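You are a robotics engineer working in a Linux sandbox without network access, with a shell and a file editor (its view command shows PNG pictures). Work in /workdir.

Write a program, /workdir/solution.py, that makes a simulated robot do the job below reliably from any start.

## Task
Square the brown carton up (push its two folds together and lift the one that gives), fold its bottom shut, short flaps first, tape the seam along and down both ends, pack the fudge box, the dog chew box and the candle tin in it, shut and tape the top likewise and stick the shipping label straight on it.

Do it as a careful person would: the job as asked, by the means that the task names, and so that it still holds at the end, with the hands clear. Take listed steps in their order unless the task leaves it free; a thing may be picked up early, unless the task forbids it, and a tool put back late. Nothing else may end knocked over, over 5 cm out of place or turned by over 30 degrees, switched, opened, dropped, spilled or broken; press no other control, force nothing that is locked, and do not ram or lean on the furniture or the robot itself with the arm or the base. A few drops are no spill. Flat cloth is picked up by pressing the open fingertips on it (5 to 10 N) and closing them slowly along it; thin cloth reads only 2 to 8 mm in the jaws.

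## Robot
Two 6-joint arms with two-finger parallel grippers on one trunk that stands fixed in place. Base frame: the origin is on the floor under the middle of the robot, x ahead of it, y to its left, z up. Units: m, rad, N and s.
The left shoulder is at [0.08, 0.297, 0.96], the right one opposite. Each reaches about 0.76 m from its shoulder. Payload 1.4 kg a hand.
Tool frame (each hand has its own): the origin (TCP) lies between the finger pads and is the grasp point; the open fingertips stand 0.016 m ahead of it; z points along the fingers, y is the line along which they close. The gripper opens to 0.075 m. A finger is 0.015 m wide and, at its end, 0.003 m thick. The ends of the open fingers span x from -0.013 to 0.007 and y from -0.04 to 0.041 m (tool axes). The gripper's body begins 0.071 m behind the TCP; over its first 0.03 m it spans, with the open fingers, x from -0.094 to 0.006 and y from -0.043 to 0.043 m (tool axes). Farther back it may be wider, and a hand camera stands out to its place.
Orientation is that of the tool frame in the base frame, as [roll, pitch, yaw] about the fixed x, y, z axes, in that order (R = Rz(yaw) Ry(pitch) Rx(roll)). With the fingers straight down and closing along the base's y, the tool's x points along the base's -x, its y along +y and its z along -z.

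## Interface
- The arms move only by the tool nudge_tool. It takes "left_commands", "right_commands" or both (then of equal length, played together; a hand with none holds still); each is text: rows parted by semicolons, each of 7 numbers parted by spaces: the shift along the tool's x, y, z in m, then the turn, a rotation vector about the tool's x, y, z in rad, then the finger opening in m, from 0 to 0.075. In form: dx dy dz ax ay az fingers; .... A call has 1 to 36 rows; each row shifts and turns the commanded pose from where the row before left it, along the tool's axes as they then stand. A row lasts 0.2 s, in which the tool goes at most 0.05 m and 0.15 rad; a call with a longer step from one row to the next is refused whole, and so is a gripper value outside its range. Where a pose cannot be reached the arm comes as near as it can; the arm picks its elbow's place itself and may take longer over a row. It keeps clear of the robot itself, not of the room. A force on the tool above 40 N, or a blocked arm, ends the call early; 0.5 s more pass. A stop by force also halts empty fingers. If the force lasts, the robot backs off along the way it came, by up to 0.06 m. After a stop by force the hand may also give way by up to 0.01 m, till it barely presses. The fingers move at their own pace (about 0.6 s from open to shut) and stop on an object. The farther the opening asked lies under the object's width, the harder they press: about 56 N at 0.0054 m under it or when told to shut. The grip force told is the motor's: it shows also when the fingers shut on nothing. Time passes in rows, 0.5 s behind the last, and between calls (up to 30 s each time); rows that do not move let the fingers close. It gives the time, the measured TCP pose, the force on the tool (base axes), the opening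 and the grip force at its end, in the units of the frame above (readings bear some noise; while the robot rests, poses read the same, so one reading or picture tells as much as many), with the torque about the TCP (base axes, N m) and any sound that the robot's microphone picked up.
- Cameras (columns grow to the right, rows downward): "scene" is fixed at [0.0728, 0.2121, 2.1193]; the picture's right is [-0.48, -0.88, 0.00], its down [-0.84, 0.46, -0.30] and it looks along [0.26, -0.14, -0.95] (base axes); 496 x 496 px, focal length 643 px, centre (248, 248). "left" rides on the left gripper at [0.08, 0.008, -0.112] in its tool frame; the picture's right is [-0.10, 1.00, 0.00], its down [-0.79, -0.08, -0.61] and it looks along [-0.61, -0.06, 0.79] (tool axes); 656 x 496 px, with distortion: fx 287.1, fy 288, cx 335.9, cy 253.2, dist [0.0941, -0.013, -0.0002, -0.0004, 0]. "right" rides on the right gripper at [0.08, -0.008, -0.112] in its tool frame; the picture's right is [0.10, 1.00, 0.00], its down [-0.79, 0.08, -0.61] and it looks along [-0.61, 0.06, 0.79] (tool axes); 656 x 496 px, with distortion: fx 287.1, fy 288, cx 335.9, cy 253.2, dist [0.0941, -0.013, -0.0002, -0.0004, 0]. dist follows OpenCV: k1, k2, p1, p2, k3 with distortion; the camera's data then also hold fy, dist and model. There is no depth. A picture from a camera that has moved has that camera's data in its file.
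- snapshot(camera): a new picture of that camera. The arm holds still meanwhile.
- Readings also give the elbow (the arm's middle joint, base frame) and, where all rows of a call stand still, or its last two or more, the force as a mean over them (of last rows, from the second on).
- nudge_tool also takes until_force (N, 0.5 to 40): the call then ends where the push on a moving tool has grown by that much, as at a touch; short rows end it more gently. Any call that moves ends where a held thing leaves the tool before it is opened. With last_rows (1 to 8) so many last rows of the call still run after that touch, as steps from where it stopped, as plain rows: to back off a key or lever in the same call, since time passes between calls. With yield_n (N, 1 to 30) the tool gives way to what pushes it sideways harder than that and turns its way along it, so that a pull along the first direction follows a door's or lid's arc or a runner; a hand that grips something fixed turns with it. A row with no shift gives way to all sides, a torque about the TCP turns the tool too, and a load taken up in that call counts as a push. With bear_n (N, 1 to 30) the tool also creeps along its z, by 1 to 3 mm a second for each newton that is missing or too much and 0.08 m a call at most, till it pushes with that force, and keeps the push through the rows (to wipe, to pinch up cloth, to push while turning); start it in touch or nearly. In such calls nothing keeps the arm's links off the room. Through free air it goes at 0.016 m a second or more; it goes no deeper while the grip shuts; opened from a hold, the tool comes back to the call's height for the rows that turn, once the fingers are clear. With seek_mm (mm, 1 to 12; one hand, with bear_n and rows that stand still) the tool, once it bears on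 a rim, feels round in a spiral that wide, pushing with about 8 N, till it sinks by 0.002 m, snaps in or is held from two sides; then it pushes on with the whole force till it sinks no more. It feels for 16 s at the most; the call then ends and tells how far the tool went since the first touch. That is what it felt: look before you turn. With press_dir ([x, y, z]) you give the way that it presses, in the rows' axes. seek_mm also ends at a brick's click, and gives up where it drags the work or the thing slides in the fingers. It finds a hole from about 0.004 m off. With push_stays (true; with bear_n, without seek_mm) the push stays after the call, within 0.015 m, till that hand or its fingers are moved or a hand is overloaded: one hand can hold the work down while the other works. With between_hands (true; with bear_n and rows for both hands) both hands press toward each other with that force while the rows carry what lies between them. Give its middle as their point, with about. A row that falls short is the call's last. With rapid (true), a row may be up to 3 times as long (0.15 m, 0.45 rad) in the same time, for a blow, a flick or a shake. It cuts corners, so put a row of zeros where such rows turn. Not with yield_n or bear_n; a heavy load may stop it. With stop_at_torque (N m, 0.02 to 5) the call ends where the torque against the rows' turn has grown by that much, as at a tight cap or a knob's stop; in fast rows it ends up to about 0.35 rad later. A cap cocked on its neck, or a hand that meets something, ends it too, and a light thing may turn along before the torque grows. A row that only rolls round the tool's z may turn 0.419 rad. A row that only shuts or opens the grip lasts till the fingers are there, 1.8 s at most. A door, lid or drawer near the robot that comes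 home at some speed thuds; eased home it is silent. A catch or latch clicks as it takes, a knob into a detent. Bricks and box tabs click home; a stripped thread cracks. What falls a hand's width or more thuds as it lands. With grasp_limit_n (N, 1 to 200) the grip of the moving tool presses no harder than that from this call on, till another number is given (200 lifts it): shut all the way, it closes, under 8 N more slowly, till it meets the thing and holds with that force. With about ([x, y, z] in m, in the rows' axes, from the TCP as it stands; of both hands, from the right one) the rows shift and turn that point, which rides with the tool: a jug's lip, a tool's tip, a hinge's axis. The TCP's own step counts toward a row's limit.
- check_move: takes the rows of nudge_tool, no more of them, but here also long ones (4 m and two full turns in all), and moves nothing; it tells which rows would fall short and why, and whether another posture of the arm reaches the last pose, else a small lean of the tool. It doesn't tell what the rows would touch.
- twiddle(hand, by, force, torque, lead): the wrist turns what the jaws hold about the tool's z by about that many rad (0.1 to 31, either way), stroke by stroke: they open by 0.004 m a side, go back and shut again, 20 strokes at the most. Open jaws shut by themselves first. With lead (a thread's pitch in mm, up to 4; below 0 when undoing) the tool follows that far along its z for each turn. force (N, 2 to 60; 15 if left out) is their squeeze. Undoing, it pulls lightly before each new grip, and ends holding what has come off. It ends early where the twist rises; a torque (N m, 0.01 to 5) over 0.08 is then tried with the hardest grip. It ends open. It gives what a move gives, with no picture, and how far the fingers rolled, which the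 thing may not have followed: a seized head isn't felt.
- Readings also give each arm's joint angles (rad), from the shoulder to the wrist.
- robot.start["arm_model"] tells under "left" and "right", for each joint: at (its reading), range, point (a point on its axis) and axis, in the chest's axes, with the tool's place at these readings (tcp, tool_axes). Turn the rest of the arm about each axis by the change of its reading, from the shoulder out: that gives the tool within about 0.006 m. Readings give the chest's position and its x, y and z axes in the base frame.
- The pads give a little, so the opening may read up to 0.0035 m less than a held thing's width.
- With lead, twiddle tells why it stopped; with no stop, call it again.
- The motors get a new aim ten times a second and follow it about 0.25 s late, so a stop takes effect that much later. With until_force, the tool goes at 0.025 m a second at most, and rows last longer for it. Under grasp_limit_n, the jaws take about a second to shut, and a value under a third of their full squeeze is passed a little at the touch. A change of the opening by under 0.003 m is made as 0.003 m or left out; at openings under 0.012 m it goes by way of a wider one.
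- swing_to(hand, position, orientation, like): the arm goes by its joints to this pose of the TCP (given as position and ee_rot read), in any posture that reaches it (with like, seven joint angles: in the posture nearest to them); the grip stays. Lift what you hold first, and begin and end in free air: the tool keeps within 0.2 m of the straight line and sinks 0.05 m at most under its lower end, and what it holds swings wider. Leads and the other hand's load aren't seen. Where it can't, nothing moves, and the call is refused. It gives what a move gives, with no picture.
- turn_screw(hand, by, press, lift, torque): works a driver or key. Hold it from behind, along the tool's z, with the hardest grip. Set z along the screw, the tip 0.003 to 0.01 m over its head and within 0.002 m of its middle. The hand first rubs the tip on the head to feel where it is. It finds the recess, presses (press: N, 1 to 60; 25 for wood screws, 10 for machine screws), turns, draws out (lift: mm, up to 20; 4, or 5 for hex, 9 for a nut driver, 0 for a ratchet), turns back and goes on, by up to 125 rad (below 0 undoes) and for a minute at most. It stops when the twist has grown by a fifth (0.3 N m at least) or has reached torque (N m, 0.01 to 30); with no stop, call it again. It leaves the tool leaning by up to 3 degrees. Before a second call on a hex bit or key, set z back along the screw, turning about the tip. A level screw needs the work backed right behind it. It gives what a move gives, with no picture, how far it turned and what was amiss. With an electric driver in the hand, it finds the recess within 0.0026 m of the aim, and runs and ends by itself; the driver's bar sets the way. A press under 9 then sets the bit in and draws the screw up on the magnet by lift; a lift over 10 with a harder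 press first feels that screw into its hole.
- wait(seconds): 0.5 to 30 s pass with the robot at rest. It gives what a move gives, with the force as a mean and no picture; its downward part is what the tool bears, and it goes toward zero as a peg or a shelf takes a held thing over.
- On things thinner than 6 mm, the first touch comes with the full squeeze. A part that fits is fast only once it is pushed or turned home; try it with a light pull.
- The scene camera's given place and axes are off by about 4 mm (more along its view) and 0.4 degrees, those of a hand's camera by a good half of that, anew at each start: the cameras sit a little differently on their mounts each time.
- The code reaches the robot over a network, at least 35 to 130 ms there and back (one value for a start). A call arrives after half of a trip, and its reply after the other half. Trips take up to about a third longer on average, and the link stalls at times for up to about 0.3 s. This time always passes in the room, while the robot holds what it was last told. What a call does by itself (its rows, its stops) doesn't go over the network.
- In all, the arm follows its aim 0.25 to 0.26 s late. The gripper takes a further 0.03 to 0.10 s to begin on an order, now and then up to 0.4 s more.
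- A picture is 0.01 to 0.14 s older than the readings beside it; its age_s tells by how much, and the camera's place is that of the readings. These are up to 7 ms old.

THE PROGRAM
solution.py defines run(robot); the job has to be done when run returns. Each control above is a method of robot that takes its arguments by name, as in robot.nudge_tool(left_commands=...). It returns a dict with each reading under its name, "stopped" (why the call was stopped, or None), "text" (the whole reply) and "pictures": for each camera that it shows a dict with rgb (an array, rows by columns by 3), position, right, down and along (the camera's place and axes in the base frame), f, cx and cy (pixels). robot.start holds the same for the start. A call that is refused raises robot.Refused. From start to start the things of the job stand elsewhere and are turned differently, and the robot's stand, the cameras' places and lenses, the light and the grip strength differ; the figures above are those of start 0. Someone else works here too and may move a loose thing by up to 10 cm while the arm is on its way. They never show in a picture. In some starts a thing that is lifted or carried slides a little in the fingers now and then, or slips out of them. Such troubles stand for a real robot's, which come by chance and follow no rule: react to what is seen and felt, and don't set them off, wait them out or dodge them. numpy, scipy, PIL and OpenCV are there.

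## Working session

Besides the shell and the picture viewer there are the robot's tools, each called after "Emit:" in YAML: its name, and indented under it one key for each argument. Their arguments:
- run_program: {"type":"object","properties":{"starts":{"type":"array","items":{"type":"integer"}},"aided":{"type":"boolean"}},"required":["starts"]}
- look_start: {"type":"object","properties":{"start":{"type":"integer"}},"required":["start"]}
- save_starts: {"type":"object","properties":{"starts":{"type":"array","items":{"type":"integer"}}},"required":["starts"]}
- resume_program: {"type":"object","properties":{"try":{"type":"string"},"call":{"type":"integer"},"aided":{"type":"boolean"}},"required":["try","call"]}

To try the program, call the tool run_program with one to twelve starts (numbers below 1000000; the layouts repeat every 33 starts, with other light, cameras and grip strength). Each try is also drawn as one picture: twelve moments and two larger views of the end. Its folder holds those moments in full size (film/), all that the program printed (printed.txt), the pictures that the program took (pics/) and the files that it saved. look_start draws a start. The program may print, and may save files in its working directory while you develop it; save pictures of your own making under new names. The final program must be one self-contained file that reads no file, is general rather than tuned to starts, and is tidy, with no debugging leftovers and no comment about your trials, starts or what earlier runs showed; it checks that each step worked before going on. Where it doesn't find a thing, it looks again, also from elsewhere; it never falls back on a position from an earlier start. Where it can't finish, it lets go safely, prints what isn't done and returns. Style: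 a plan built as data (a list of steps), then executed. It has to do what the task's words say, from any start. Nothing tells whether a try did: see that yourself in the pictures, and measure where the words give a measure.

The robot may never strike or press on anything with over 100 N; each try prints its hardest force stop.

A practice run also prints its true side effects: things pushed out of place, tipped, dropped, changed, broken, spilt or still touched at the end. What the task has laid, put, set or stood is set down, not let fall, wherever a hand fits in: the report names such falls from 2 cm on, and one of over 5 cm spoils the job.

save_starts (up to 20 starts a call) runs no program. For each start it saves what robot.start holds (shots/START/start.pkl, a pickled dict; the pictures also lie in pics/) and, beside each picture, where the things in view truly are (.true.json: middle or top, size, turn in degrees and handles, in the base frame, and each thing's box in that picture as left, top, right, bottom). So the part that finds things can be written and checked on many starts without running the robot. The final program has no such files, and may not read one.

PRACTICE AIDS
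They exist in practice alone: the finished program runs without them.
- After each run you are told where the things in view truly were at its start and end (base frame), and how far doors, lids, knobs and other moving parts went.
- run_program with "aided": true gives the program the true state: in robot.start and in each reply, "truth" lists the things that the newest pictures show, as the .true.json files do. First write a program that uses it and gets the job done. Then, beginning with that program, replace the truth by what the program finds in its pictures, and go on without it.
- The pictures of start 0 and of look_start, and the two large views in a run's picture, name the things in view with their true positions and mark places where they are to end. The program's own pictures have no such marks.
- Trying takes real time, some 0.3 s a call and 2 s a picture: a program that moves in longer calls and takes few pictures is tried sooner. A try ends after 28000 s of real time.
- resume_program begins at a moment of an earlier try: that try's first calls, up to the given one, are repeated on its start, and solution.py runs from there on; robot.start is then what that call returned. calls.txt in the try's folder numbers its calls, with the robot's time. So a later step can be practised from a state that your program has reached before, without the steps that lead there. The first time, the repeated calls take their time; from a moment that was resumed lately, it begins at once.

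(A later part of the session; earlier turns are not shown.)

```bash
cd /workdir; cat dev/p1.py
```

```text
from dbg import *
S=dict(left=1,right=-1); X=np.array([1.,0,0]); Y=np.array([0,1.,0])
def walls(g):
    log('   ',' '.join(n.split()[2][0]+':'+ints(t['centre'],1000) for n,t in upd(g.last).items() if n.endswith(' wall')))
def Rb(b): return axes([np.cos(b*D2R),0,-np.sin(b*D2R)],y=[0,1,0])
def square(g,v):
    c=np.array(TRUTH['brown carton']['centre']); yaw=TRUTH['brown carton']['yaw']*D2R
    u=np.array([np.cos(yaw),np.sin(yaw),0]); up=UP; c[2]=BOARD; fw=np.cross(up,u)
    def RLf(th): return axes(u*np.sin(th*D2R)-up*np.cos(th*D2R)+fw*0.35,x=[-1,0,0])
    def RRf(th): return axes(-u*np.sin(th*D2R)-up*np.cos(th*D2R),x=[-1,0,0])
    RL=RLf(38); RR=RRf(15)
    pl=c-u*0.13-fw*0.005; pr=c+u*0.31
    g.move(left=tip(pl+up*0.15,RL),right=tip(pr+up*0.15,RR),grip=dict(left=0,right=0))
    g.move(left=tip(pl-up*0.002,RL),right=tip(pr-up*0.002,RR),step=0.02)
    g.move(left=shifted(g.cmd['left'],u*0.025),right=shifted(g.cmd['right'],-u*0.04),step=0.008); state(g,'in',[])
    def at(a,D): return tip(c-u*.12+D*(u*np.cos(a*D2R)+up*np.sin(a*D2R))-up*0.002,RRf(15-a*0.4))
    g.move(right=[at(4,0.39),at(15,0.39),at(25,0.39),at(30,0.39),at(30,0.35),at(33,0.31),at(35,0.28)],step=0.015); state(g,'sq',[])
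    d=np.array([.483,-.11,BOARD])-c
    g.move(left=shifted(g.cmd['left'],up*.014-u*.012),step=.01)
    g.move(left=shifted(g.cmd['left'],d),right=shifted(g.cmd['right'],d),step=.01); state(g,'shift',[]); c=c+d
    v['c']=c; v['u']=u
def further(g,v):
    c,u=v['c'],v['u']; up=UP; fw=np.cross(UP,u)
    def RRf(th): return axes(-u*np.sin(th*D2R)-up*np.cos(th*D2R)+fw*.2,x=[-1,0,0])
    def at(W):
        return tip(c+u*.125+.17*(u*np.cos(W*D2R)+up*np.sin(W*D2R))-up*.008,RRf(0))
    L=g.cmd['left']; p=L[:3,3]+L[:3,2]*.016
    g.move(left=tip(p-up*.003,axes(u*np.sin(55*D2R)-up*np.cos(55*D2R)+fw*0.35,x=[-1,0,0])),right=at(95),step=.01,turn=.06); state(g,'tilt')
    g.move(right=[at(W) for W in (110,120,128)],step=.01); g.wait(10); state(g,'far',[])
    g.move(right=[at(W) for W in (115,100,85,75)]+[shifted(at(70),u*.05+up*.03)],step=.015); state(g,'back',[])
    g.move(left=shifted(g.cmd['left'],-u*.05+up*.08))
    W=TRUTH['brown carton right wall']['now']*D2R; v['W']=W
    v['c']=np.array(TRUTH['brown carton']['centre'])+.085*(u*np.cos(W)+up*np.sin(W))
def Rf(b,psi=20): return rot(Y,b*D2R)@axes([np.cos(psi*D2R),np.sin(psi*D2R),0],y=[0,0,-1])
def pinch(g,v):
    W=v['W']; c=np.array(TRUTH['brown carton']['centre']); u=v['u']; fw=np.cross(UP,u)
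    P=c+.17*(u*np.cos(W)+UP*np.sin(W))-fw*.108
    g.move(left=shifted(g.cmd['left'],[-.05,.1,.1]))
    g.move(right=[shifted(g.cmd['right'],[-.08,0,.08]),pose(P+[-.075,-.08,.06],Rf(45)),pose(P+[-.06,-.02,.022],Rf(35)),pose(P+UP*.005,Rf(25))],grip=dict(right=.06),step=.025,rest=1); state(g,'pre')
    g.move(right=pose(P+[.002,.003,.022],Rf(25)),grip=dict(right=.025),step=.006,rest=1); state(g,'half')
    g.move(right=pose(P+[.02,.02,.09],Rf(25)),grip=dict(right=0),step=.018,rest=1); state(g,'pinch')
    v['P']=P
def stand(g,v):
    P=v['P']; K=np.array([.365,-.08,BOARD])
    def at(a): return K+rot(Y,a*D2R)@np.array([-.243,0,.17])
    g.move(right=[pose(P+[.02,.04,.14],Rf(45)),pose(at(65)+UP*.025,Rf(76))],step=.02,turn=.09,rest=2); state(g,'up')
    g.move(right=[pose(at(a),Rf(76)) for a in (65,70,75,80,85,90)],step=.015,rest=2); state(g,'down')
def T_(n): return np.array(TRUTH['brown carton'+n]['centre'])
def frame(g):
    c=T_(''); yaw=TRUTH['brown carton']['yaw']*D2R; u=np.array([np.cos(yaw),np.sin(yaw),0]); fw=np.cross(UP,u)
    W=[TRUTH[n]['now'] for n in ('brown carton right wall','brown carton left wall') if n in upd(g.shot)][0]*D2R
    e=u*np.cos(W)+fw*np.sin(W)
    return c+e*.085,u,e
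def flaps(g): pic(g,'scene','f'); log({k[13:].replace(' flap',''):t['now'] for k,t in upd(g.shot).items() if 'now' in t and 'top' not in k})
def Rn(h,b=87,psi=20): return rot(Y,b*D2R)@axes([np.cos(psi*D2R),-S[h]*np.sin(psi*D2R),0],y=[0,0,S[h]])
def hold0(g,h,front):
    P=front*[1,1,0]+[-.003,S[h]*.07,BOARD+.246]; T=pose(P,Rn(h))
    g.move(**{h:[shifted(T,[-.012,S[h]*.05,.085]),shifted(T,[-.01,0,.06]),T]},grip={h:.06},rest=1)
    g.jaws(**{h:0}); state(g,'hold')
def letgo(g,h):
    g.jaws(**{h:.04}); C=g.cmd[h]
    g.move(**{h:[shifted(C,[-.01,0,.06]),shifted(C,[-.03,S[h]*.2,.08])]})
def fold(g,h,c):
    def at(th,r=.068):
        o=Y*S[h]; R=axes(-o*np.sin(40*D2R)-UP*np.cos(40*D2R),x=o)
        return tip(c+o*.12+r*(UP*np.cos(th*D2R)-o*np.sin(th*D2R))+X*np.interp(th,[45,100],[-.062,0]),R)
    g.move(**{h:[shifted(at(-30),UP*.06+Y*S[h]*.04),shifted(at(-30),Y*S[h]*.03)]},grip={h:0},rest=1); state(g,'pre')
    for ths in ((-15,0),(15,30),(45,60),(75,90),(100,110,120),(135,150)):
        g.move(**{h:[at(t) for t in ths]},step=.012); state(g,'th%d'%ths[-1])
    flaps(g)
    g.move(**{h:[at(110),at(80),shifted(at(40),UP*.04+Y*S[h]*.05)]},step=.02,rest=1); state(g,'out',[])
def release(g,v):
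    g.move(left=shifted(g.cmd['left'],UP*.14))
    g.jaws(right=.04); C=g.cmd['right']; g.move(right=[shifted(C,[-.01,-.02,.06]),shifted(C,[-.07,-.2,.08])]); state(g,'off',[])
def short(g,v):
    pic(g,'scene','a'); c,u,e=frame(g); c[2]=BOARD+.186; n=-u
    def at(h,th,lead,r=.066):
        o=n*S[h]; R=axes(-o*np.sin(42*D2R)-UP*np.cos(42*D2R),x=o); t=th*D2R
        return tip(c+o*.122+r*(UP*np.cos(t)-o*np.sin(t))-lead*(UP*np.sin(t)+o*np.cos(t)),R)
    g.move(**{h:[shifted(at(h,0,-.05),UP*.06),at(h,0,-.03)] for h in HANDS},grip=dict(left=.06,right=.06),rest=1); state(g,'pre')
    for ths in ((0,10,20,30,45),(60,75,90,105,120,126)):
        g.move(**{h:[at(h,t,min(.022,t*.001)) for t in ths] for h in HANDS},step=.012); state(g,'th%d'%ths[-1])
        if abs(TRUTH['brown carton right wall']['now']-90)>14: break
    g.wait(18); state(g,'dwell')
    g.move(**{h:[at(h,100,0),at(h,80,0),shifted(at(h,40,0),UP*.04+n*S[h]*.05)] for h in HANDS},step=.02,rest=1); state(g,'out',[])
    flaps(g)
def fm(th,o): t=th*D2R; return UP*np.cos(t)-o*np.sin(t), o*np.cos(t)+UP*np.sin(t)
def long(g,v):
    pic(g,'scene','a'); c,u,e=frame(g); c[2]=BOARD+.187; fw=np.cross(UP,u)
    def RP(th,psi=62*D2R): f,m=fm(th,fw); return axes(-f*np.cos(psi)-u*np.sin(psi),y=m)
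    def P(th,r=.064): return pose(c+fw*.087+u*.102+fm(th,fw)[0]*r,RP(th))
    def N(th,r=.064): f,m=fm(th,-fw); return pose(c-fw*.087-u*.108+f*r,axes(u,x=-f))
    L=tip(c-u*.062-fw*.035-UP*.027,axes(u*np.sin(42*D2R)-UP*np.cos(42*D2R),x=-u))
    P0=pose(P(2)[:3,3],RP(7))
    g.move(left=[shifted(L,UP*.1-u*.03),shifted(L,UP*.06),L],right=[shifted(P0,UP*.07+u*.1),shifted(P0,UP*.02+u*.05),P0],grip=dict(left=0,right=.05),rest=1); state(g,'pre',[])
    g.jaws(right=0)
    g.move(right=[shifted(P(t),-UP*.008) for t in (12,28,46,60,74)],turn=.09); state(g,'far',[])
    g.move(left=[shifted(L,UP*.05-u*.02),shifted(L,UP*.08-u*.1),shifted(N(0),-u*.07),N(0)],grip=dict(left=.05),rest=1)
    g.jaws(left=0)
    g.move(left=[shifted(N(t),-UP*.006) for t in (12,28,46,60,74)],turn=.09); state(g,'near')
    g.move(left=N(48),grip=dict(left=.012),turn=.1); g.move(left=[shifted(N(42),-u*.06),shifted(N(30),-u*.09+UP*.05)],grip=dict(left=.02)); state(g,'free',[])
    RN=axes(u*np.sin(25*D2R)-UP*np.cos(25*D2R),x=-u)
    def H(x,z): return tip(c-u*.06+fw*(x+.025)+UP*z,RN)
    g.move(left=[shifted(H(-.075,.11),-u*.05),H(-.075,.10),H(-.07,.07),H(-.047,.057),H(-.022,.036),H(-.008,.003),H(-.015,-.01)],grip=dict(left=.05),step=.02,rest=1); state(g,'press')
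    g.move(right=P(70),left=H(-.025,-.015),grip=dict(right=.012),rest=1); state(g,'open',[])
    g.move(right=[shifted(P(70),UP*.005+u*.06),shifted(P(50),UP*.05+u*.15)],step=.02); state(g,'away',['left'])
    g.move(left=H(-.025,-.045),step=.01,rest=2); state(g,'flat',['left']); pic(g,'scene','in'); flaps(g)
    v['c']=c; v['u']=u
STAGES=[square,further,pinch,stand,release,short,long]
def gripf(al,gx=-.07,flip=1):
    a=al*D2R
    return tip([gx,-.018,-.024],axes([np.cos(a),0,-np.sin(a)],x=flip*np.array([np.sin(a),0,np.cos(a)])))
def gunpose():
    t=TRUTH['red tape gun']; return pose(t['centre'],rot(UP,t['yaw']*D2R))
ROLL=np.array([.14,-.048,0])
def gun(g,v):
    g.move(right=pose([.36,-.44,.97],DOWN),grip=dict(right=.055)); pic(g,'scene','look')
    G=gunpose(); H=gripf(90,-.06,-1); v['G0']=G
    g.move(right=[shifted(G@H,UP*.12),shifted(G@H,UP*.05)]); g.move(right=G@H,step=.015)
    g.jaws(right=0)
    yaw=np.arctan2(G[1,3]+.3,G[0,3]-.06)+68*D2R
    G2=pose(G[:3,3]+[0,-.03,0],rot(UP,yaw))
    g.move(right=[shifted(G@H,UP*.02),shifted(G2@H,UP*.02),G2@H],step=.015,turn=.08); state(g,'turned',['right'])
    g.jaws(right=.055); g.move(right=shifted(g.cmd['right'],UP*.1))
    G=gunpose(); H=gripf(78,-.055,1)
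    mid=[pose(g.cmd['right'][:3,3],rot(UP,a*D2R)@g.cmd['right'][:3,:3]) for a in (-60,-120,-170)]
    g.move(right=mid+[shifted(G@H,UP*.1)]); g.move(right=G@H,step=.015)
    g.jaws(right=0); state(g,'grip',['right'])
    G=gunpose(); Hm=np.linalg.inv(G)@g.at('right'); v['Hm']=Hm
    g.move(right=shifted(g.cmd['right'],UP*.15),step=.02); state(g,'lift',['right'])
    Gu=pose([.44,-.40,1.04],rot(UP,.5)@np.column_stack([[0,0,-1],[0,-1,0],[-1,0,0]]))
    g.move(right=Gu@Hm,turn=.1,rest=3); state(g,'upright')
def gunat(c,u,s,z,th,x=0):
    t=-u; fw=np.cross(UP,u); a=th*D2R
    R=np.column_stack([-UP*np.cos(a)-t*np.sin(a),-t*np.cos(a)+UP*np.sin(a),-fw])
    return pose(c+t*s+UP*z+fw*x-R@ROLL,R)
def truegun(g,v):
    G=g.at('right')@np.linalg.inv(v['Hm']); upd(g.last); t=TRUTH['red tape gun']
    a=unit(G[:3,:3]@[-.0935,-.018,0]); b=unit(np.array(t['handles'][0])-t['centre'])
    return pose(t['centre'],Rot.from_rotvec(np.cross(a,b)).as_matrix()@G[:3,:3]),G
def gstate(g,v,tag):
    c,u=v['c'],v['u']; out=''
    for G in truegun(g,v)[::-1]:
        p=G[:3,3]+G[:3,:3]@ROLL-c
        out+=' (s%d z%d x%d th%.0f)'%(-p@u*1000,p[2]*1000,p@np.cross(UP,u)*1000,np.degrees(np.arctan2(G[:3,0]@u,-G[2,0])))
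    G=g.at('right')@np.linalg.inv(v['Hm']); tau,q=g.strain('right'); T,J=g.arm['right'].jac(q)
    def Jp(p): return J[:3]+np.cross(J[3:].T,p-T[:3,3]).T
    tau=tau-Jp(G[:3,3]+G[:3,:3]@COM).T@(-UP*WEIGHT); w=1/np.array([1,1,1,.3,.15,.15])
    F=np.linalg.lstsq(Jp(G[:3,3]+G[:3,:3]@ROLL).T*w[:,None],tau*w,rcond=None)[0]
    state(g,tag+out+' F(%.1f %.1f %.1f)'%(-F@u,F[2],F@np.cross(UP,u)),[])
COM=np.array([.01,0,0]); WEIGHT=5.
def roller(g,v):
    c,u=v['c'],v['u']
    def P(s,z,th,Fs=0,Fz=0,x=0):
        G=gunat(c,u,s,z,th,x); r=G[:3,3]+G[:3,:3]@ROLL; Q=rot(UP,v.get('dyaw',0)*D2R); G=pose(r+Q@(G[:3,3]-r),Q@G[:3,:3])
        return g.braced('right',G@v['Hm'],(G[:3,3]+G[:3,:3]@COM,-UP*WEIGHT),(G[:3,3]+G[:3,:3]@ROLL,-u*Fs+UP*Fz))
    return P
def hd(b): return np.array([np.cos(b*D2R),np.sin(b*D2R),0])
def lean(d,p): return d*np.cos(p*D2R)-UP*np.sin(p*D2R)
def push(g,h,p,R,F,off=0):
    return g.braced(h,tip(p+R[:,1]*off,R),(p,-F))
def heading(u): return np.degrees(np.arctan2(-u[1],-u[0]))%360
def slide(g,c0,b0,c1,b1,z,F=2.5):
    def at(k,gapw,F):
        c=c0+(c1-c0)*k; b=b0+(b1-b0)*k; t=hd(b); fw=np.cross(t,UP); c=np.r_[c[:2],z]; out={}
        for h in HANDS:
            e1,e2=-t*S[h],-fw*S[h]; K=c-e1*.1225-e2*.0875; dg=unit(c-K)
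            d=hd(max(b-215,-102) if h=='left' else min(b-35,92)); y=np.cross(UP,d)
            p=K+.03*(abs(y@e1)*e1+abs(y@e2)*e2)-dg*gapw-d*.005
            out[h]=push(g,h,p,axes(lean(d,46),x=-UP),dg*F)
        return out
    def path(L): return {h:[p[h] for p in L] for h in HANDS}
    up=lambda P,d: {h:shifted(P[h],UP*d) for h in HANDS}
    g.move(**path([up(at(0,.07,0),.13),at(0,.045,0)]),grip=dict(left=.06,right=.06))
    g.move(**path([at(0,0,0),at(0,0,F)]),step=.015,rest=1); state(g,'squeeze')
    g.move(**path([at(k,0,F) for k in (.25,.5,.75,1)]),step=.015,turn=.08,rest=2); state(g,'slid')
    g.move(**path([at(1,0,0),at(1,.04,0),up(at(1,.05,0),.13)]),step=.02); state(g,'off',[])
def lift(g,v):
    g.move(left=[shifted(g.cmd['left'],UP*.13),shifted(g.cmd['left'],UP*.15+Y*.12)],step=.025)
def turn(g,v):
    pic(g,'scene','a'); c,u,e=frame(g); slide(g,c,heading(u),np.array([.43,-.11,0]),145,BOARD+.125)
def hold(g,v):
    pic(g,'scene','a'); c,u,e=frame(g); c[2]=BOARD+.189; v['c'],v['u']=c,u; press(g,c,u)
def press(g,c,u):
    RN=axes(lean(u,62),x=-u)
    def H(z,F): return push(g,'left',c-u*.07+UP*z,RN,-UP*F)
    g.move(left=[H(.11,0),H(.075,0)],grip=dict(left=.075),rest=1)
    g.move(left=[H(.04,2),H(.025,6)],step=.015); g.move(left=H(0,16),grip=dict(left=.055),step=.008,rest=2); state(g,'held',['left'])
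def wall(g,v):
    c,u=v['c'],v['u']; P=roller(g,v); t=-u; fw=np.cross(UP,u)
    def go(tag,*pts,step=.008): g.move(right=[P(*p) for p in pts],step=step,rest=1); gstate(g,v,tag)
    go('pre',(-.17,-.055,-20),step=.02)
    go('press',(-.135,-.055,-20),(-.135,-.055,-20,-5))
    go('up',(-.135,-.035,-20,-5))
    go('up',(-.135,-.015,-18,-5))
    go('up',(-.135,-.003,-15,-5))
    go('edge',(-.131,.008,-10,-3,3))
    go('on',(-.122,.0125,-5,-1,5),(-.11,.0125,0,0,5),step=.006)
    go('on',(-.05,.0125,5,0,5))
def tape(g,v):
    c,u=v['c'],v['u']; P=roller(g,v); t=-u; fw=np.cross(UP,u)
    def go(tag,*pts,step=.008): g.move(right=[P(*p) for p in pts],step=step,rest=1); gstate(g,v,tag)
    d=hd(80); RL=axes(lean(-d,33),x=d); p=c+fw*.062+t*.05
    g.move(left=[shifted(g.at('left'),UP*.03),tip(p+UP*.04,RL)],grip=dict(left=.055)); g.move(left=push(g,'left',p,RL,-UP*11),grip=dict(left=0),step=.012,rest=1); state(g,'side',['left'])
    go('top',(.03,.0125,15,-.5,5),(.08,.0125,38,-.5,5)); pic(g,'scene','top')
def end(g,v):
    c,u=v['c'],v['u']; P=roller(g,v); t=-u
    def go(tag,*pts,step=.008): g.move(right=[P(*p) for p in pts],step=step,rest=1); gstate(g,v,tag)
    go('top',(.11,.0125,44,0,5),step=.007); go('top',(.122,.0125,48,0,4),(.14,.010,52,0,2.5),step=.005)
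    go('edge',(.14,-.008,52,0,0),(.135,-.012,52,5,0),step=.008)
    for z in (-.025,-.045): go('down',(.135,z,52,5,0))
    go('cut',(.135,-.045,36,4,0))
    go('off',(.145,-.045,34),(.17,-.04,30),(.19,.0,20),(.17,.06,10),step=.015)
    go('away',(0,.06,0),(-.2,.05,-5),step=.025)
    g.move(left=[shifted(g.at('left'),UP*.05),aim(c+t*.27+UP*.1,c+t*.12-UP*.03)],grip=dict(left=.075)); pic(g,'left','end'); pic(g,'scene','end')
STAGES+=[lift,turn,gun,hold,wall,tape,end]
def gunheld(g,v,G,w=1): return g.braced('right',G@v['Hm'],(G[:3,3]+G[:3,:3]@COM,-UP*WEIGHT*w))
def gunback(g,v):
    G0=v['G0']; yaw=np.arctan2(G0[1,3]+.3,G0[0,3]-.06)+68*D2R; G2=pose(G0[:3,3]+[0,-.03,0],rot(UP,yaw))
    Gu=pose([.44,-.40,1.06],rot(UP,.5)@np.column_stack([[0,0,-1],[0,-1,0],[-1,0,0]]))
    g.move(right=[gunheld(g,v,Gu),gunheld(g,v,shifted(G2,UP*.13))],turn=.1)
    g.move(right=[gunheld(g,v,shifted(G2,UP*.02))],step=.02,rest=1); state(g,'above',['right'])
    g.move(right=[gunheld(g,v,shifted(G2,-UP*.002),0)],step=.008,rest=1); state(g,'down',['right'])
    g.jaws(right=.055); g.move(right=shifted(g.cmd['right'],UP*.15)); state(g,'off',['right'])
    C=g.cmd['right']; g.move(right=[pose(C[:3,3],rot(UP,a*D2R)@C[:3,:3]) for a in (60,120)])
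def back(g,v):
    pic(g,'scene','a'); c,u,e=frame(g); slide(g,c,heading(u),np.array([.44,-.09,0]),100,BOARD+.125)
def flip(g,v):
    pic(g,'scene','a'); c,u,e=frame(g); b0=heading(u); c0=np.r_[c[:2],BOARD+.13]
    def at(c,b,phi,p,F,gapw=0):
        t=hd(b); R=rot(t,phi*D2R)@axes(-t,x=-UP); top=R[:,1]*np.sign(R[2,1])*.0315*(p>0)
        R=rot(np.cross(UP,-t),p*D2R)@R; pl=c+t*(.124+gapw)+top
        TL=tip(pl-R[:,1]*np.sign(R[2,1])*.0315*(p>0),R)
        RR=axes(lean(hd(88),30 if p<30 else 38),x=-X); pr=c-t*(.126+gapw)
        return dict(left=g.braced('left',TL,(pl,t*F-UP*.55*(F>0))),right=g.braced('right',tip(pr,RR),(pr,-t*F-UP*.55*(F>0))))
    def path(L): return {h:[p[h] for p in L] for h in HANDS}
    g.move(**path([at(c0+UP*.13,b0,-90,30,0,.06),at(c0,b0,-90,15,0,.03)]),grip=dict(left=.06,right=0))
    F=10
    g.move(**path([at(c0,b0,-90,15,0),at(c0,b0,-90,15,F)]),step=.012,rest=1); state(g,'squeeze')
    c1=np.array([.44,-.08,1.0]); c2=np.array([.41,-.06,BOARD+.058])
    g.move(**path([at(c0+UP*.03,b0,-90,12,F)]),step=.01,rest=1); state(g,'up')
    g.move(**path([at((c0+c1)/2+UP*.02,(b0+103)/2,-90,5,F),at(c1,103,-90,0,F)]),step=.015,turn=.08,rest=1); state(g,'up'); pic(g,'scene','up')
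    if T_('')[2]<.93: raise Abort()
    g.move(**path([at(c1,103,p,0,F) for p in (-60,-30,0)]),turn=.12,rest=1); state(g,'half'); pic(g,'scene','half')
    g.move(**path([at(c1,103,p,0,F) for p in (30,60,90)]),turn=.12,rest=1); state(g,'over'); pic(g,'scene','over')
    g.move(**path([at(c1-UP*.06,100,90,15,F),at(c2+UP*.03,96,90,30,F)]),step=.02,turn=.08,rest=1); state(g,'low'); pic(g,'scene','low')
    g.move(**path([at(c2-UP*.008,96,90,30,F)]),step=.008,rest=1); state(g,'down')
    g.move(**path([at(c2,96,90,30,0),at(c2+UP*.01,96,90,30,0,.03),at(c2+UP*.2,96,90,30,0,.07)]),step=.02); state(g,'off',[]); pic(g,'scene','off')
STAGES+=[gunback,back,flip]
def upright(g):
    pic(g,'scene','a'); c=T_(''); u=hd(TRUTH['brown carton']['yaw']); fw=np.cross(UP,u)
    return np.r_[(c-fw*.0865)[:2],BOARD],u
def placeR(t,gam): return axes(-UP*np.cos(gam*D2R)+t*np.sin(gam*D2R),x=t)
def margin(g,h,T):
    a=g.arm[h]; q,e=a.ik(T,np.array([.2,.8,1.7,.3,1.57,0]),iters=80)
    return min((q-a.lo).min(),(a.hi-q).min())-e*100
def put(g,v,h,name,side,gam,off,height,width):
    for k in range(3):
        t0=TRUTH[name]; p=np.r_[t0['centre'][:2],BOARD+height-.006]
        ds=[hd(t0['yaw']+a) for a in ((0,180) if h=='left' else range(0,360,30))]
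        d=max(ds,key=lambda d:min(margin(g,h,pose(p+UP*z,placeR(d,gam))) for z in (0,.06)))
        T=pose(p+d*.008*(h=='left'),placeR(d,gam))
        g.move(**{h:[pose(p+UP*.27,g.cmd[h][:3,:3]),shifted(T,UP*.1),shifted(T,UP*.05)][2*(k>0):]},grip={h:.075},rest=1)
        fix=settle(g,h,shifted(T,UP*.05),1); pic(g,h,'hover'); state(g,'hover',[h])
        if np.linalg.norm(np.array(TRUTH[name]['centre'])[:2]-p[:2])<.003: break
    g.move(**{h:fix(T)},step=.015,rest=1); state(g,'at',[h]); g.jaws(**{h:0},grasp_limit_n=15); state(g,'grip',[h])
    c,u=upright(g); t=-u*S[h]; fw=np.cross(UP,u); R=placeR(t,gam)
    def at(s,x,z): P=pose(c+t*s+fw*x+UP*(z+.008+height-.006),R); return g.braced(h,P,(P[:3,3],-UP*1.5*(z>0)))
    g.move(**{h:[shifted(T,UP*.05),shifted(T,UP*.22),at(off,0,.22)]},rest=1); state(g,'above',[h])
    g.move(**{h:[at(off,0,.12),at(off,side*.01,.065)]},step=.02,rest=1); state(g,'in',[h])
    g.move(**{h:[at(off-.008,side*.036,.05),at(off-.008,side*.036,.01),at(off-.008,side*.036,-.006)]},step=.012,rest=1); state(g,'down',[h]); pic(g,h,'down')
    g.jaws(**{h:width+.008},grasp_limit_n=200)
    g.move(**{h:[at(off-.008,side*.034,.04),at(off,0,.08),at(off,0,.22)]},step=.02); state(g,'out',[])
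def pack(g,v):
    g.move(right=shifted(g.cmd['right'],[-.05,-.1,.03]))
    put(g,v,'left','fudge box',1,-20,-.039,.036,.052)
    put(g,v,'left','dog chew box',-1,-20,-.039,.04,.055)
    g.move(left=shifted(g.cmd['left'],[0,.22,0]))
    put(g,v,'right','candle tin',0,-30,-.054,.04,.055); pic(g,'right','packed')
    g.move(right=shifted(g.cmd['right'],[0,-.2,0]))
def short2(g,v):
    c,u=upright(g); c[2]=BOARD+.101; n=-u
    def at(h,th,lead,r=.066):
        o=n*S[h]; R=axes(-o*np.sin(42*D2R)-UP*np.cos(42*D2R),x=o); t=th*D2R
        return tip(c+o*.122+r*(UP*np.cos(t)-o*np.sin(t))-lead*(UP*np.sin(t)+o*np.cos(t)),R)
    g.move(**{h:[shifted(at(h,0,-.05),UP*.09),at(h,0,-.03)] for h in HANDS},grip=dict(left=.06,right=.06),rest=1); state(g,'pre')
    for ths in ((0,10,20,30,45),(60,75,90,105)):
        g.move(**{h:[at(h,t,min(.022,t*.001)) for t in ths] for h in HANDS},step=.012,rest=1); state(g,'th%d'%ths[-1])
    g.move(**{h:[at(h,100,0),at(h,80,0),shifted(at(h,40,0),UP*.04+n*S[h]*.05)] for h in HANDS},step=.02,rest=1); state(g,'out',[])
STAGES+=[pack,short2]
def worst(g,h,Ts):
    a=g.arm[h]; q=np.array([.2,.8,1.7,.3,1.57,0]); out=9
    for T in Ts:
        q,e=a.ik(T,q,iters=80); out=min(out,min((q-a.lo).min(),(a.hi-q).min())-e*100)
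    return out
def longs(g,c,u):
    t=-u; fw=np.cross(UP,u)
    def side(h,o,th,p,cam,d,r):
        e=t*S[h]; f,m=fm(th,fw*o)
        return tip(c+fw*o*.087+e*(.12-d)+f*r,axes(-e*np.cos(p*D2R)-f*np.sin(p*D2R),x=f*cam))
    pn=max((-15,-5,5,15),key=lambda p:worst(g,'left',[side('left',-1,th,p,-1,.033,.06) for th in (18,50,82)]))
    pf=max((20,28,36,45),key=lambda p:worst(g,'right',[side('right',1,th,p,1,.033,.06) for th in (3,40,82)])); log(pn,pf)
    def D(th,r,F=0,d=.036): T=side('left',-1,th,36,-1,d,r); return g.braced('left',T,(T[:3,3]+T[:3,2]*.016,UP*F))
    def N(th,d=.033): return side('left',-1,th,pn,-1,d,.056)
    def P(th,d=.033): return side('right',1,th,pf,1,d,.06)
    RH=axes(lean(t,48),x=-t)
    def H(z,s=.06): return tip(c-t*s+fw*.04+UP*z,RH)
    g.move(left=[shifted(D(0,.05,0,-.04),UP*.1),D(0,.05,0,-.04),D(0,.04,0,.03)],right=[H(.15,.09),H(.08,.07),H(.045,.065)],grip=dict(left=.04,right=0),rest=1); state(g,'pre')
    g.move(left=D(0,.002,3.5),right=H(-.012),grip=dict(left=.015),step=.012,rest=1); state(g,'pressed')
    g.jaws(left=0); state(g,'pinched',['left'])
    g.move(left=[D(th,.002,3) for th in (15,30,46)],turn=.08,rest=1); state(g,'near',['left'])
    g.move(right=[H(.05,.08),shifted(H(.09,.17),fw*.03),shifted(P(3,-.04),UP*.02),P(3)],grip=dict(right=.045),rest=1)
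    g.jaws(right=0)
    g.move(right=[shifted(P(th),-UP*.008) for th in (12,22,34,48,64,84)],left=[D(th,.002,3) for th in (46,45,39,32,28,26)],turn=.09); state(g,'far')
    g.move(left=D(22,.005),right=P(62),grip=dict(left=.02),turn=.1); g.move(left=[D(20,.03,0,.02),N(18)],right=[P(54),P(50)],grip=dict(left=.04),step=.02,rest=1); state(g,'again',['left'])
    g.jaws(left=0)
    g.move(left=[shifted(N(th),-UP*.006) for th in (28,46,64,84)],turn=.09,rest=1); state(g,'both')
    g.move(left=N(50),right=P(48),grip=dict(left=.012,right=.012),turn=.1)
    g.move(left=[N(46,-.03),shifted(N(30,-.06),UP*.08)],right=[P(46,-.03),shifted(P(30,-.06),UP*.08)],grip=dict(left=.02,right=.02)); state(g,'free',[])
def long2(g,v):
    c,u=upright(g); c[2]=BOARD+.104; longs(g,c,u)
def turn2(g,v):
    c,u=upright(g); slide(g,c,heading(u),np.array([.44,-.10,0]),145,BOARD+.072,6)
STAGES+=[long2,turn2]
def gun2(g,v):
    g.move(right=pose([.36,-.44,.97],DOWN),grip=dict(right=.055)); pic(g,'scene','look')
    G=gunpose(); H=gripf(78,-.055,1)
    mid=[pose(g.cmd['right'][:3,3],rot(UP,a*D2R)@g.cmd['right'][:3,:3]) for a in (-60,-120)]
    g.move(right=mid+[shifted(G@H,UP*.1)]); g.move(right=G@H,step=.015)
    g.jaws(right=0); state(g,'grip',['right'])
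    G=gunpose(); v['Hm']=np.linalg.inv(G)@g.at('right')
    g.move(right=shifted(g.cmd['right'],UP*.15),step=.02)
    Gu=pose([.44,-.40,1.04],rot(UP,.5)@np.column_stack([[0,0,-1],[0,-1,0],[-1,0,0]]))
    g.move(right=Gu@v['Hm'],turn=.1,rest=3); state(g,'upright',[])
def hold2(g,v):
    c,u=upright(g); c[2]=BOARD+.1065; v['c'],v['u']=c,u; press(g,c,u)
def wall2(g,v): wall(g,v)
def tape2(g,v): tape(g,v)
def end2(g,v):
    c,u=upright(g); c[2]=BOARD+.1065; v['c'],v['u']=c,u; end(g,v)
def gunhome(g,v):
    g.move(left=[shifted(g.cmd['left'],UP*.08),pose([.35,.25,1.0],DOWN)])
    gunback(g,v); pic(g,'scene','look')
    G=gunpose(); H=gripf(90,-.06,-1); G0=v['G0']
    g.move(right=[shifted(G@H,UP*.1),shifted(G@H,UP*.05)]); g.move(right=G@H,step=.015)
    g.jaws(right=0)
    g.move(right=[shifted(G@H,UP*.02),shifted(G0@H,UP*.02),G0@H],step=.015,turn=.08); state(g,'turned',['right'])
    g.jaws(right=.055); g.move(right=shifted(g.cmd['right'],UP*.15)); state(g,'home',[]); log(G0[:3,3])

STAGES+=[gun2,hold2,wall2,tape2,end2,gunhome]
```

```bash
cd /workdir; cat dev/e17.py; cat dev/rig.py; cat dev/dbg.py dev/go.sh dev/build.sh dev/_main.py dev/last.sh
```

```text
from p1 import *
def lab(g):
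    t=upd(g.shot).get('shipping label'); log({k:v for k,v in (t or {}).items() if k not in('name','size')})
def take(g,v):
    c=np.array(TRUTH['shipping label']['centre']); d=hd(0); R=axes(lean(d,18),y=-UP)
    p=c-d*(.057-.016); T=tip(p-UP*.003,R)
    g.move(left=[shifted(T,-d*.06+UP*.1),shifted(T,-d*.035+UP*.008)],grip=dict(left=.03),rest=1)
    fix=settle(g,'left',shifted(T,-d*.035+UP*.008),2); state(g,'pre',['left']); pic(g,'left','pre')
    g.move(left=fix(T),step=.01,rest=1); state(g,'in',['left']); pic(g,'left','in')
    g.jaws(left=0); state(g,'shut',['left']); pic(g,'left','shut'); lab(g)
    g.move(left=fix(shifted(T,UP*.015-d*.005)),step=.005,rest=1); state(g,'up',['left']); pic(g,'left','up'); lab(g)
    g.move(left=fix(shifted(T,UP*.06-d*.03)),step=.01,rest=1); state(g,'up',['left']); pic(g,'left','up'); lab(g)
    g.move(left=fix(shifted(T,UP*.13-d*.05)),step=.02,rest=1); state(g,'up',['left']); pic(g,'left','up'); lab(g)
STAGES+=[take]
def stick(g,v):
    c,u=upright(g); fw=np.cross(UP,u); m=c+fw*.040+UP*.107; R=axes(lean(u,18),y=-UP); log(m,heading(-u))
    def L(h): return tip(m+u*(.057-np.sqrt(.098**2-min(h,.056)**2))+UP*(h+.003),R)
    RR=axes(lean(hd(90),60),x=-hd(90))
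    def F(s,z,f=0,x=0): return push(g,'right',m+u*s+fw*x+UP*z,RR,-UP*f)
    g.move(left=[shifted(L(.12),-u*.03),L(.075)],right=[pose([.36,-.33,1.02],DOWN),aim(m-fw*.2+u*.1+UP*.1,m)],grip=dict(right=.075),rest=1)
    fix=settle(g,'left',L(.075),1); state(g,'above',['left']); pic(g,'right','above'); lab(g)
    g.move(left=[fix(L(h)) for h in (.056,.045,.03)],step=.006,rest=1); state(g,'touch',['left']); pic(g,'right','touch'); lab(g)
    g.move(left=[fix(L(h)) for h in (.015,0)],step=.006,rest=1); state(g,'down',['left']); pic(g,'right','down'); lab(g)
    g.move(right=[F(.02,.08),F(.02,.02)],grip=dict(right=0)); g.move(right=F(.02,0,6),step=.008,rest=1); state(g,'press')
    g.jaws(left=.012); state(g,'open',['left']); pic(g,'left','open'); lab(g)
    g.move(left=[shifted(g.cmd['left'],-u*.03+UP*.006),shifted(g.cmd['left'],-u*.08+UP*.03)],step=.008,rest=1); state(g,'out',['left']); pic(g,'left','out'); lab(g)
    g.move(right=[F(.02,.03),F(.02,.1),aim(m-fw*.2+u*.1+UP*.1,m)],grip=dict(right=.075),rest=1); pic(g,'right','off'); lab(g)
    v['m']=m; v['u']=u
STAGES+=[stick]
from kin import *
HANDS = ("left", "right")
OPEN = 0.075
STIFFNESS = np.array([80, 80, 80, 20, 10, 10.])

def between(A, B, s):
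    R = A[:3, :3] @ Rot.from_rotvec(s * rotvec(A[:3, :3].T @ B[:3, :3])).as_matrix()
    return pose(A[:3, 3] + s * (B[:3, 3] - A[:3, 3]), R)

def gap(A, B):
    return np.linalg.norm(B[:3, 3] - A[:3, 3]), np.linalg.norm(rotvec(A[:3, :3].T @ B[:3, :3]))

def shifted(T, d):
    return pose(T[:3, 3] + d, T[:3, :3])

class Rig:
    def __init__(self, robot):
        self.robot = robot
        self.last = robot.start
        self.arm = {h: Arm(robot.start, h) for h in HANDS}
        self.cmd = {h: self.at(h) for h in HANDS}
        self.grip = {h: OPEN for h in HANDS}

    def at(self, hand):
        r = self.last
        return pose(r[hand + "_position"], Rot.from_euler("xyz", r[hand + "_ee_rot"]).as_matrix())

    def joints(self, hand):
        return np.array(self.last[hand + "_joint angles"])[list(JOINTS)]

    def width(self, hand):
        return self.last[hand + "_width"]

    def force(self, hand):
        return np.array(self.last.get(hand + "_mean force", self.last[hand + "_contact_force"]))

    def move(self, step=0.035, turn=0.13, grip=None, rest=0, **kw):
        paths = {h: kw.pop(h) for h in HANDS if h in kw}
        paths = {h: list(p) if isinstance(p, list) else [p] for h, p in paths.items()}
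        self.grip.update(grip or {})
        rows = {h: [] for h in paths}
        prev = {h: self.cmd[h] for h in paths}
        for k in range(len(next(iter(paths.values())))):
            gaps = [gap(prev[h], paths[h][k]) for h in paths]
            n = int(np.ceil(max(1, *[max(d / step, a / turn) for d, a in gaps]) - 1e-9))
            for h in paths:
                rows[h] += [between(prev[h], paths[h][k], (i + 1) / n) for i in range(n)]
                prev[h] = paths[h][k]
        for h in paths:
            rows[h] += [prev[h]] * rest
        for h in paths:
            q = self.joints(h)
            for i, T in enumerate(rows[h]):
                rows[h][i], q = self.arm[h].nearest(T, q)
            self.note(h, paths[h][-1], rows[h][-1])
        prev, fine = dict(self.cmd), {h: [] for h in paths}
        for k in range(len(next(iter(rows.values())))):
            n = int(max(max(d / 0.048, a / 0.145) for d, a in (gap(prev[h], rows[h][k]) for h in paths))) + 1
            for h in paths:
                fine[h] += [between(prev[h], rows[h][k], (i + 1) / n) for i in range(n)]
                prev[h] = rows[h][k]
        rows = fine
        total = len(next(iter(rows.values())))
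        size = int(np.ceil(total / np.ceil(total / 36)))
        for k in range(0, total, size):
            text = {}
            for h in paths:
                lines = []
                for T in rows[h][k:k + size]:
                    D = np.linalg.inv(self.cmd[h]) @ T
                    lines.append(" ".join("%.6f" % v for v in (*D[:3, 3], *rotvec(D[:3, :3]), self.grip[h])))
                    self.cmd[h] = T
                text[h + "_commands"] = ";".join(lines)
            self.last = self.robot.nudge_tool(**text, **kw)
            why = self.last["stopped"] or next((v for k, v in self.last.items() if "out of reach" in k), None)
            if why:
                for h in paths:
                    self.cmd[h] = self.at(h)
                return why

    def braced(self, hand, T, *loads):
        """The pose to command so that the soft arm rests at T under these (point, force) loads."""
        arm = self.arm[hand]
        T, q = arm.nearest(T, self.joints(hand))
        F, J = arm.jac(q)
        w = sum(np.r_[f, np.cross(p - T[:3, 3], f)] for p, f in loads)
        return arm.fk(q - J.T @ w / STIFFNESS)

    def strain(self, hand):
        """Joint torques that the room puts on the arm, from how far it lies off its command."""
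        arm = self.arm[hand]
        q, _ = arm.ik(self.at(hand), self.joints(hand))
        return (q - arm.ik(self.cmd[hand], q)[0]) * STIFFNESS, q

    def note(self, *a):
        pass

    def jaws(self, **kw):
        grip = {h: kw.pop(h) for h in HANDS if h in kw}
        return self.move(grip=grip, **{h: self.cmd[h] for h in grip}, **kw)

    def wait(self, seconds):
        self.last = self.robot.wait(seconds=seconds)

    def snap(self, camera):
        self.shot = self.robot.snapshot(camera=camera)
        return self.shot["pictures"][camera]
from rig import *
import pickle, os, json, cv2
np.set_printoptions(precision=4, suppress=True, linewidth=170)
_log = open('log.txt', 'w')
def log(*a):
    print(*a, file=_log, flush=True)
_n = [0]
TRUTH = {}
def upd(r):
    for t in r.get('truth', []) or []:
        TRUTH[t['name']] = t
    return {t['name']: t for t in r.get('truth', []) or []}
def pic(g, cam, tag):
    p = g.snap(cam)
    _n[0] += 1
    name = '%02d%s_%s' % (_n[0], cam[0], tag)
    cv2.imwrite(name + '.png', p['rgb'][..., ::-1])
    pickle.dump(dict(pic=p, truth=g.shot.get('truth'), last={k: v for k, v in g.last.items() if k not in ('pictures', 'truth')}), open(name + '.pkl', 'wb'))
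    upd(g.shot)
    return p
_prev = {}
def ints(v, k=1):
    return ','.join('%d' % round(x * k) for x in v)
def state(g, tag, hands=HANDS):
    T = upd(g.last)
    s = '%s t%.0f' % (tag, g.last['clock'])
    if g.last.get('stopped'): s += ' STOP(' + str(g.last['stopped'])[8:60] + ')'
    for k in g.last:
        if 'sound' in k or 'heard' in k or 'micro' in k: s += ' %s=%s' % (k, g.last[k])
    def changed(key, text):
        if _prev.get(key) != text:
            _prev[key] = text
            return ' ' + key + text
        return ''
    for key, n in (('C', 'brown carton'), ('G', 'red tape gun'), ('L', 'shipping label'), ('Fu', 'fudge box'), ('Do', 'dog chew box'), ('Ti', 'candle tin')):
        c = T.get(n)
        if c: s += changed(key, '[%s y%.0f t%s]' % (ints(c['centre'], 1000), c.get('yaw'), c.get('tilt')))
    for n, t in sorted(T.items(), key=lambda a: a[0].split()[::-1]):
        if 'now' in t and 'back wall' not in n:
            w = n.split()[2:]
            s += changed(''.join(x[0] for x in w[:2]) if len(w) == 3 else 'W', '=%d' % round(t['now']))
    for h in hands:
        M, C = g.at(h), g.cmd[h]
        s += ' |%s %s e%s r%s F%s w%.1f' % (h[0], ints(M[:3, 3], 1000), ints(M[:3, 3] - C[:3, 3], 1000), ints(np.degrees(rotvec(M[:3, :3] @ C[:3, :3].T))), ints(g.force(h)), g.width(h) * 1000)
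    log(s)
def tip(p, R, ahead=0.016):
    return pose(np.asarray(p, float) - R[:, 2] * ahead, R)
D2R = np.pi / 180
DOWN = axes([0, 0, -1], y=[0, 1, 0])
BOARD = 0.748

import glob
UP = np.array([0, 0, 1.])
class Proxy:
    def __init__(self, robot):
        self.r = robot; self.Refused = robot.Refused; self.start = dict(robot.start); self.n = 0
    def __getattr__(self, name):
        f = getattr(self.r, name)
        def call(**kw):
            self.n += 1
            return f(**kw)
        return call
def key(r):
    return (round(r['clock'], 1), tuple(r['left_position']), tuple(r['right_position']))
CK = {}
def ckpt(g, name, **v):
    CK[name] = dict(clock=g.last['clock'], pos=np.r_[g.last['left_position'], g.last['right_position']], cmd=dict(g.cmd), grip=dict(g.grip), v=v, n=g.robot.n, truth=dict(TRUTH))
    pickle.dump(CK, open('ck.pkl', 'wb'))
    log('CKPT', name, 'call', g.robot.n)
def begin(robot, run=None, name=None):
    robot = Proxy(robot)
    if 'arm_model' not in robot.start or run:
        s0 = pickle.load(open('/workdir/shots/0/start.pkl', 'rb'))
        robot.start['arm_model'] = s0['arm_model']; robot.start['chest position'] = s0['chest position']
    g = Rig(robot)
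    v = {}
    if run:
        c = pickle.load(open(glob.glob('/workdir/runs/%s*/ck.pkl' % run)[0], 'rb'))[name]
        g.cmd, g.grip, v, robot.n = c['cmd'], c['grip'], c['v'], c['n']
        TRUTH.update(c['truth'])
        log('resumed', g.last['clock'], c['clock'], ints(np.r_[g.last['left_position'], g.last['right_position']] - c['pos'], 1000))
    upd(robot.start)
    return g, v
class Abort(Exception): pass
_move = Rig.move
def _checked(self, **kw):
    why = _move(self, **kw)
    if why and not any(k in kw for k in ('until_force', 'stop_at_torque')):
        state(self, 'ABORT ' + str(why)[:150]); pic(self, 'scene', 'abort'); raise Abort()
    return why
Rig.move = _checked
def _note(self, h, A, B):
    d, a = gap(A, B)
    if d > .002 or a > .03: log('  lean', h, ints(A[:3, 3], 1000), '%.0fmm %.0fdeg' % (d * 1000, np.degrees(a)))
Rig.note = _note

def aim(eye, target, xh=(0, 0, -1)):
    """tool pose whose camera at eye sees target in the free upper part of the picture"""
    eye = np.array(eye, float)
    R = axes(np.array(target) - eye, x=xh) @ rot([0, 1, 0], 14 * D2R)
    return pose(eye - R @ [0.08, 0, -0.112], R)
def settle(g, h, T, n=2):
    for _ in range(n):
        M, C = g.at(h), g.cmd[h]
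        g.move(**{h: pose(C[:3, 3] + T[:3, 3] - M[:3, 3], T[:3, :3] @ M[:3, :3].T @ C[:3, :3])}, rest=1)
    C = g.cmd[h]
    dp, dR = C[:3, 3] - T[:3, 3], C[:3, :3] @ T[:3, :3].T
    return lambda X: pose(X[:3, 3] + dp, dR @ X[:3, :3])
_known = set(['stopped', 'text', 'clock', 'chest position', 'chest axes', 'truth', 'pictures'] + [h + k for h in HANDS for k in ('_position', '_ee_rot', '_contact_force', '_mean force', '_moment', '_width', '_gripper_force', '_joint angles', '_elbow', " joints allow a turn about the tool's z of")])
_getattr = Proxy.__getattr__
def _noisy(self, name):
    f = _getattr(self, name)
    def call(**kw):
        r = f(**kw)
        if name in ('nudge_tool', 'wait', 'swing_to'):
            ex = {k: v for k, v in r.items() if k not in _known}
            if ex: log('  extra', str(ex)[:330])
        return r
    return call
Proxy.__getattr__ = _noisy
DATA=[]
_move2 = Rig.move
def _rec(self, **kw):
    why = _move2(self, **kw)
    DATA.append(dict(cmd=dict(self.cmd), last={k: v for k, v in self.last.items() if k not in ('pictures', 'truth', 'text')}))
    pickle.dump(DATA, open('data.pkl', 'wb'))
    return why
Rig.move = _rec
#!/bin/bash
# go.sh file.py RUN FROM TO : build a dev program that runs stages FROM..TO
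cd /workdir/dev
python3 - "$@" <<'P'
import sys,pickle,glob
f,run,a,b=sys.argv[1:5]
open('_main.py','w').write('''
def run(robot):
    names=[s.__name__ for s in STAGES]; a=names.index(%r)
    g,v=begin(robot,%r,names[a-1]) if a else begin(robot)
    for s in STAGES[a:names.index(%r)+1]:
        log('==',s.__name__)
        try: s(g,v)
        except Abort: return
        except Exception:
            import traceback; log(traceback.format_exc()[-600:]); return
        ckpt(g,s.__name__,**v)
'''%(a,run,b))
if run!='-':
    d=glob.glob('/workdir/runs/%s*'%run)[0]
    print(d.split('/')[-1],{k:c['n'] for k,c in pickle.load(open(d+'/ck.pkl','rb')).items()})
P
./build.sh kin.py rig.py dbg.py $(grep -q "^from p1" $1 && echo p1.py) $1 _main.py
#!/bin/bash
# usage: build.sh a.py b.py ...  -> ../solution.py
cd /workdir/dev
cat "$@" | grep -v '^from [a-z_0-9]* import \*' > ../solution.py
python3 -m py_compile ../solution.py && echo built

def run(robot):
    names=[s.__name__ for s in STAGES]; a=names.index('calib')
    g,v=begin(robot,'-',names[a-1]) if a else begin(robot)
    for s in STAGES[a:names.index('calib')+1]:
        log('==',s.__name__)
        try: s(g,v)
        except Abort: return
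        except Exception:
            import traceback; log(traceback.format_exc()[-600:]); return
        ckpt(g,s.__name__,**v)
#!/bin/bash
cd /workdir/runs; cd $(ls -d * | tail -1); ln -sfn $(pwd) /workdir/L; basename $(pwd); cat log.txt
```

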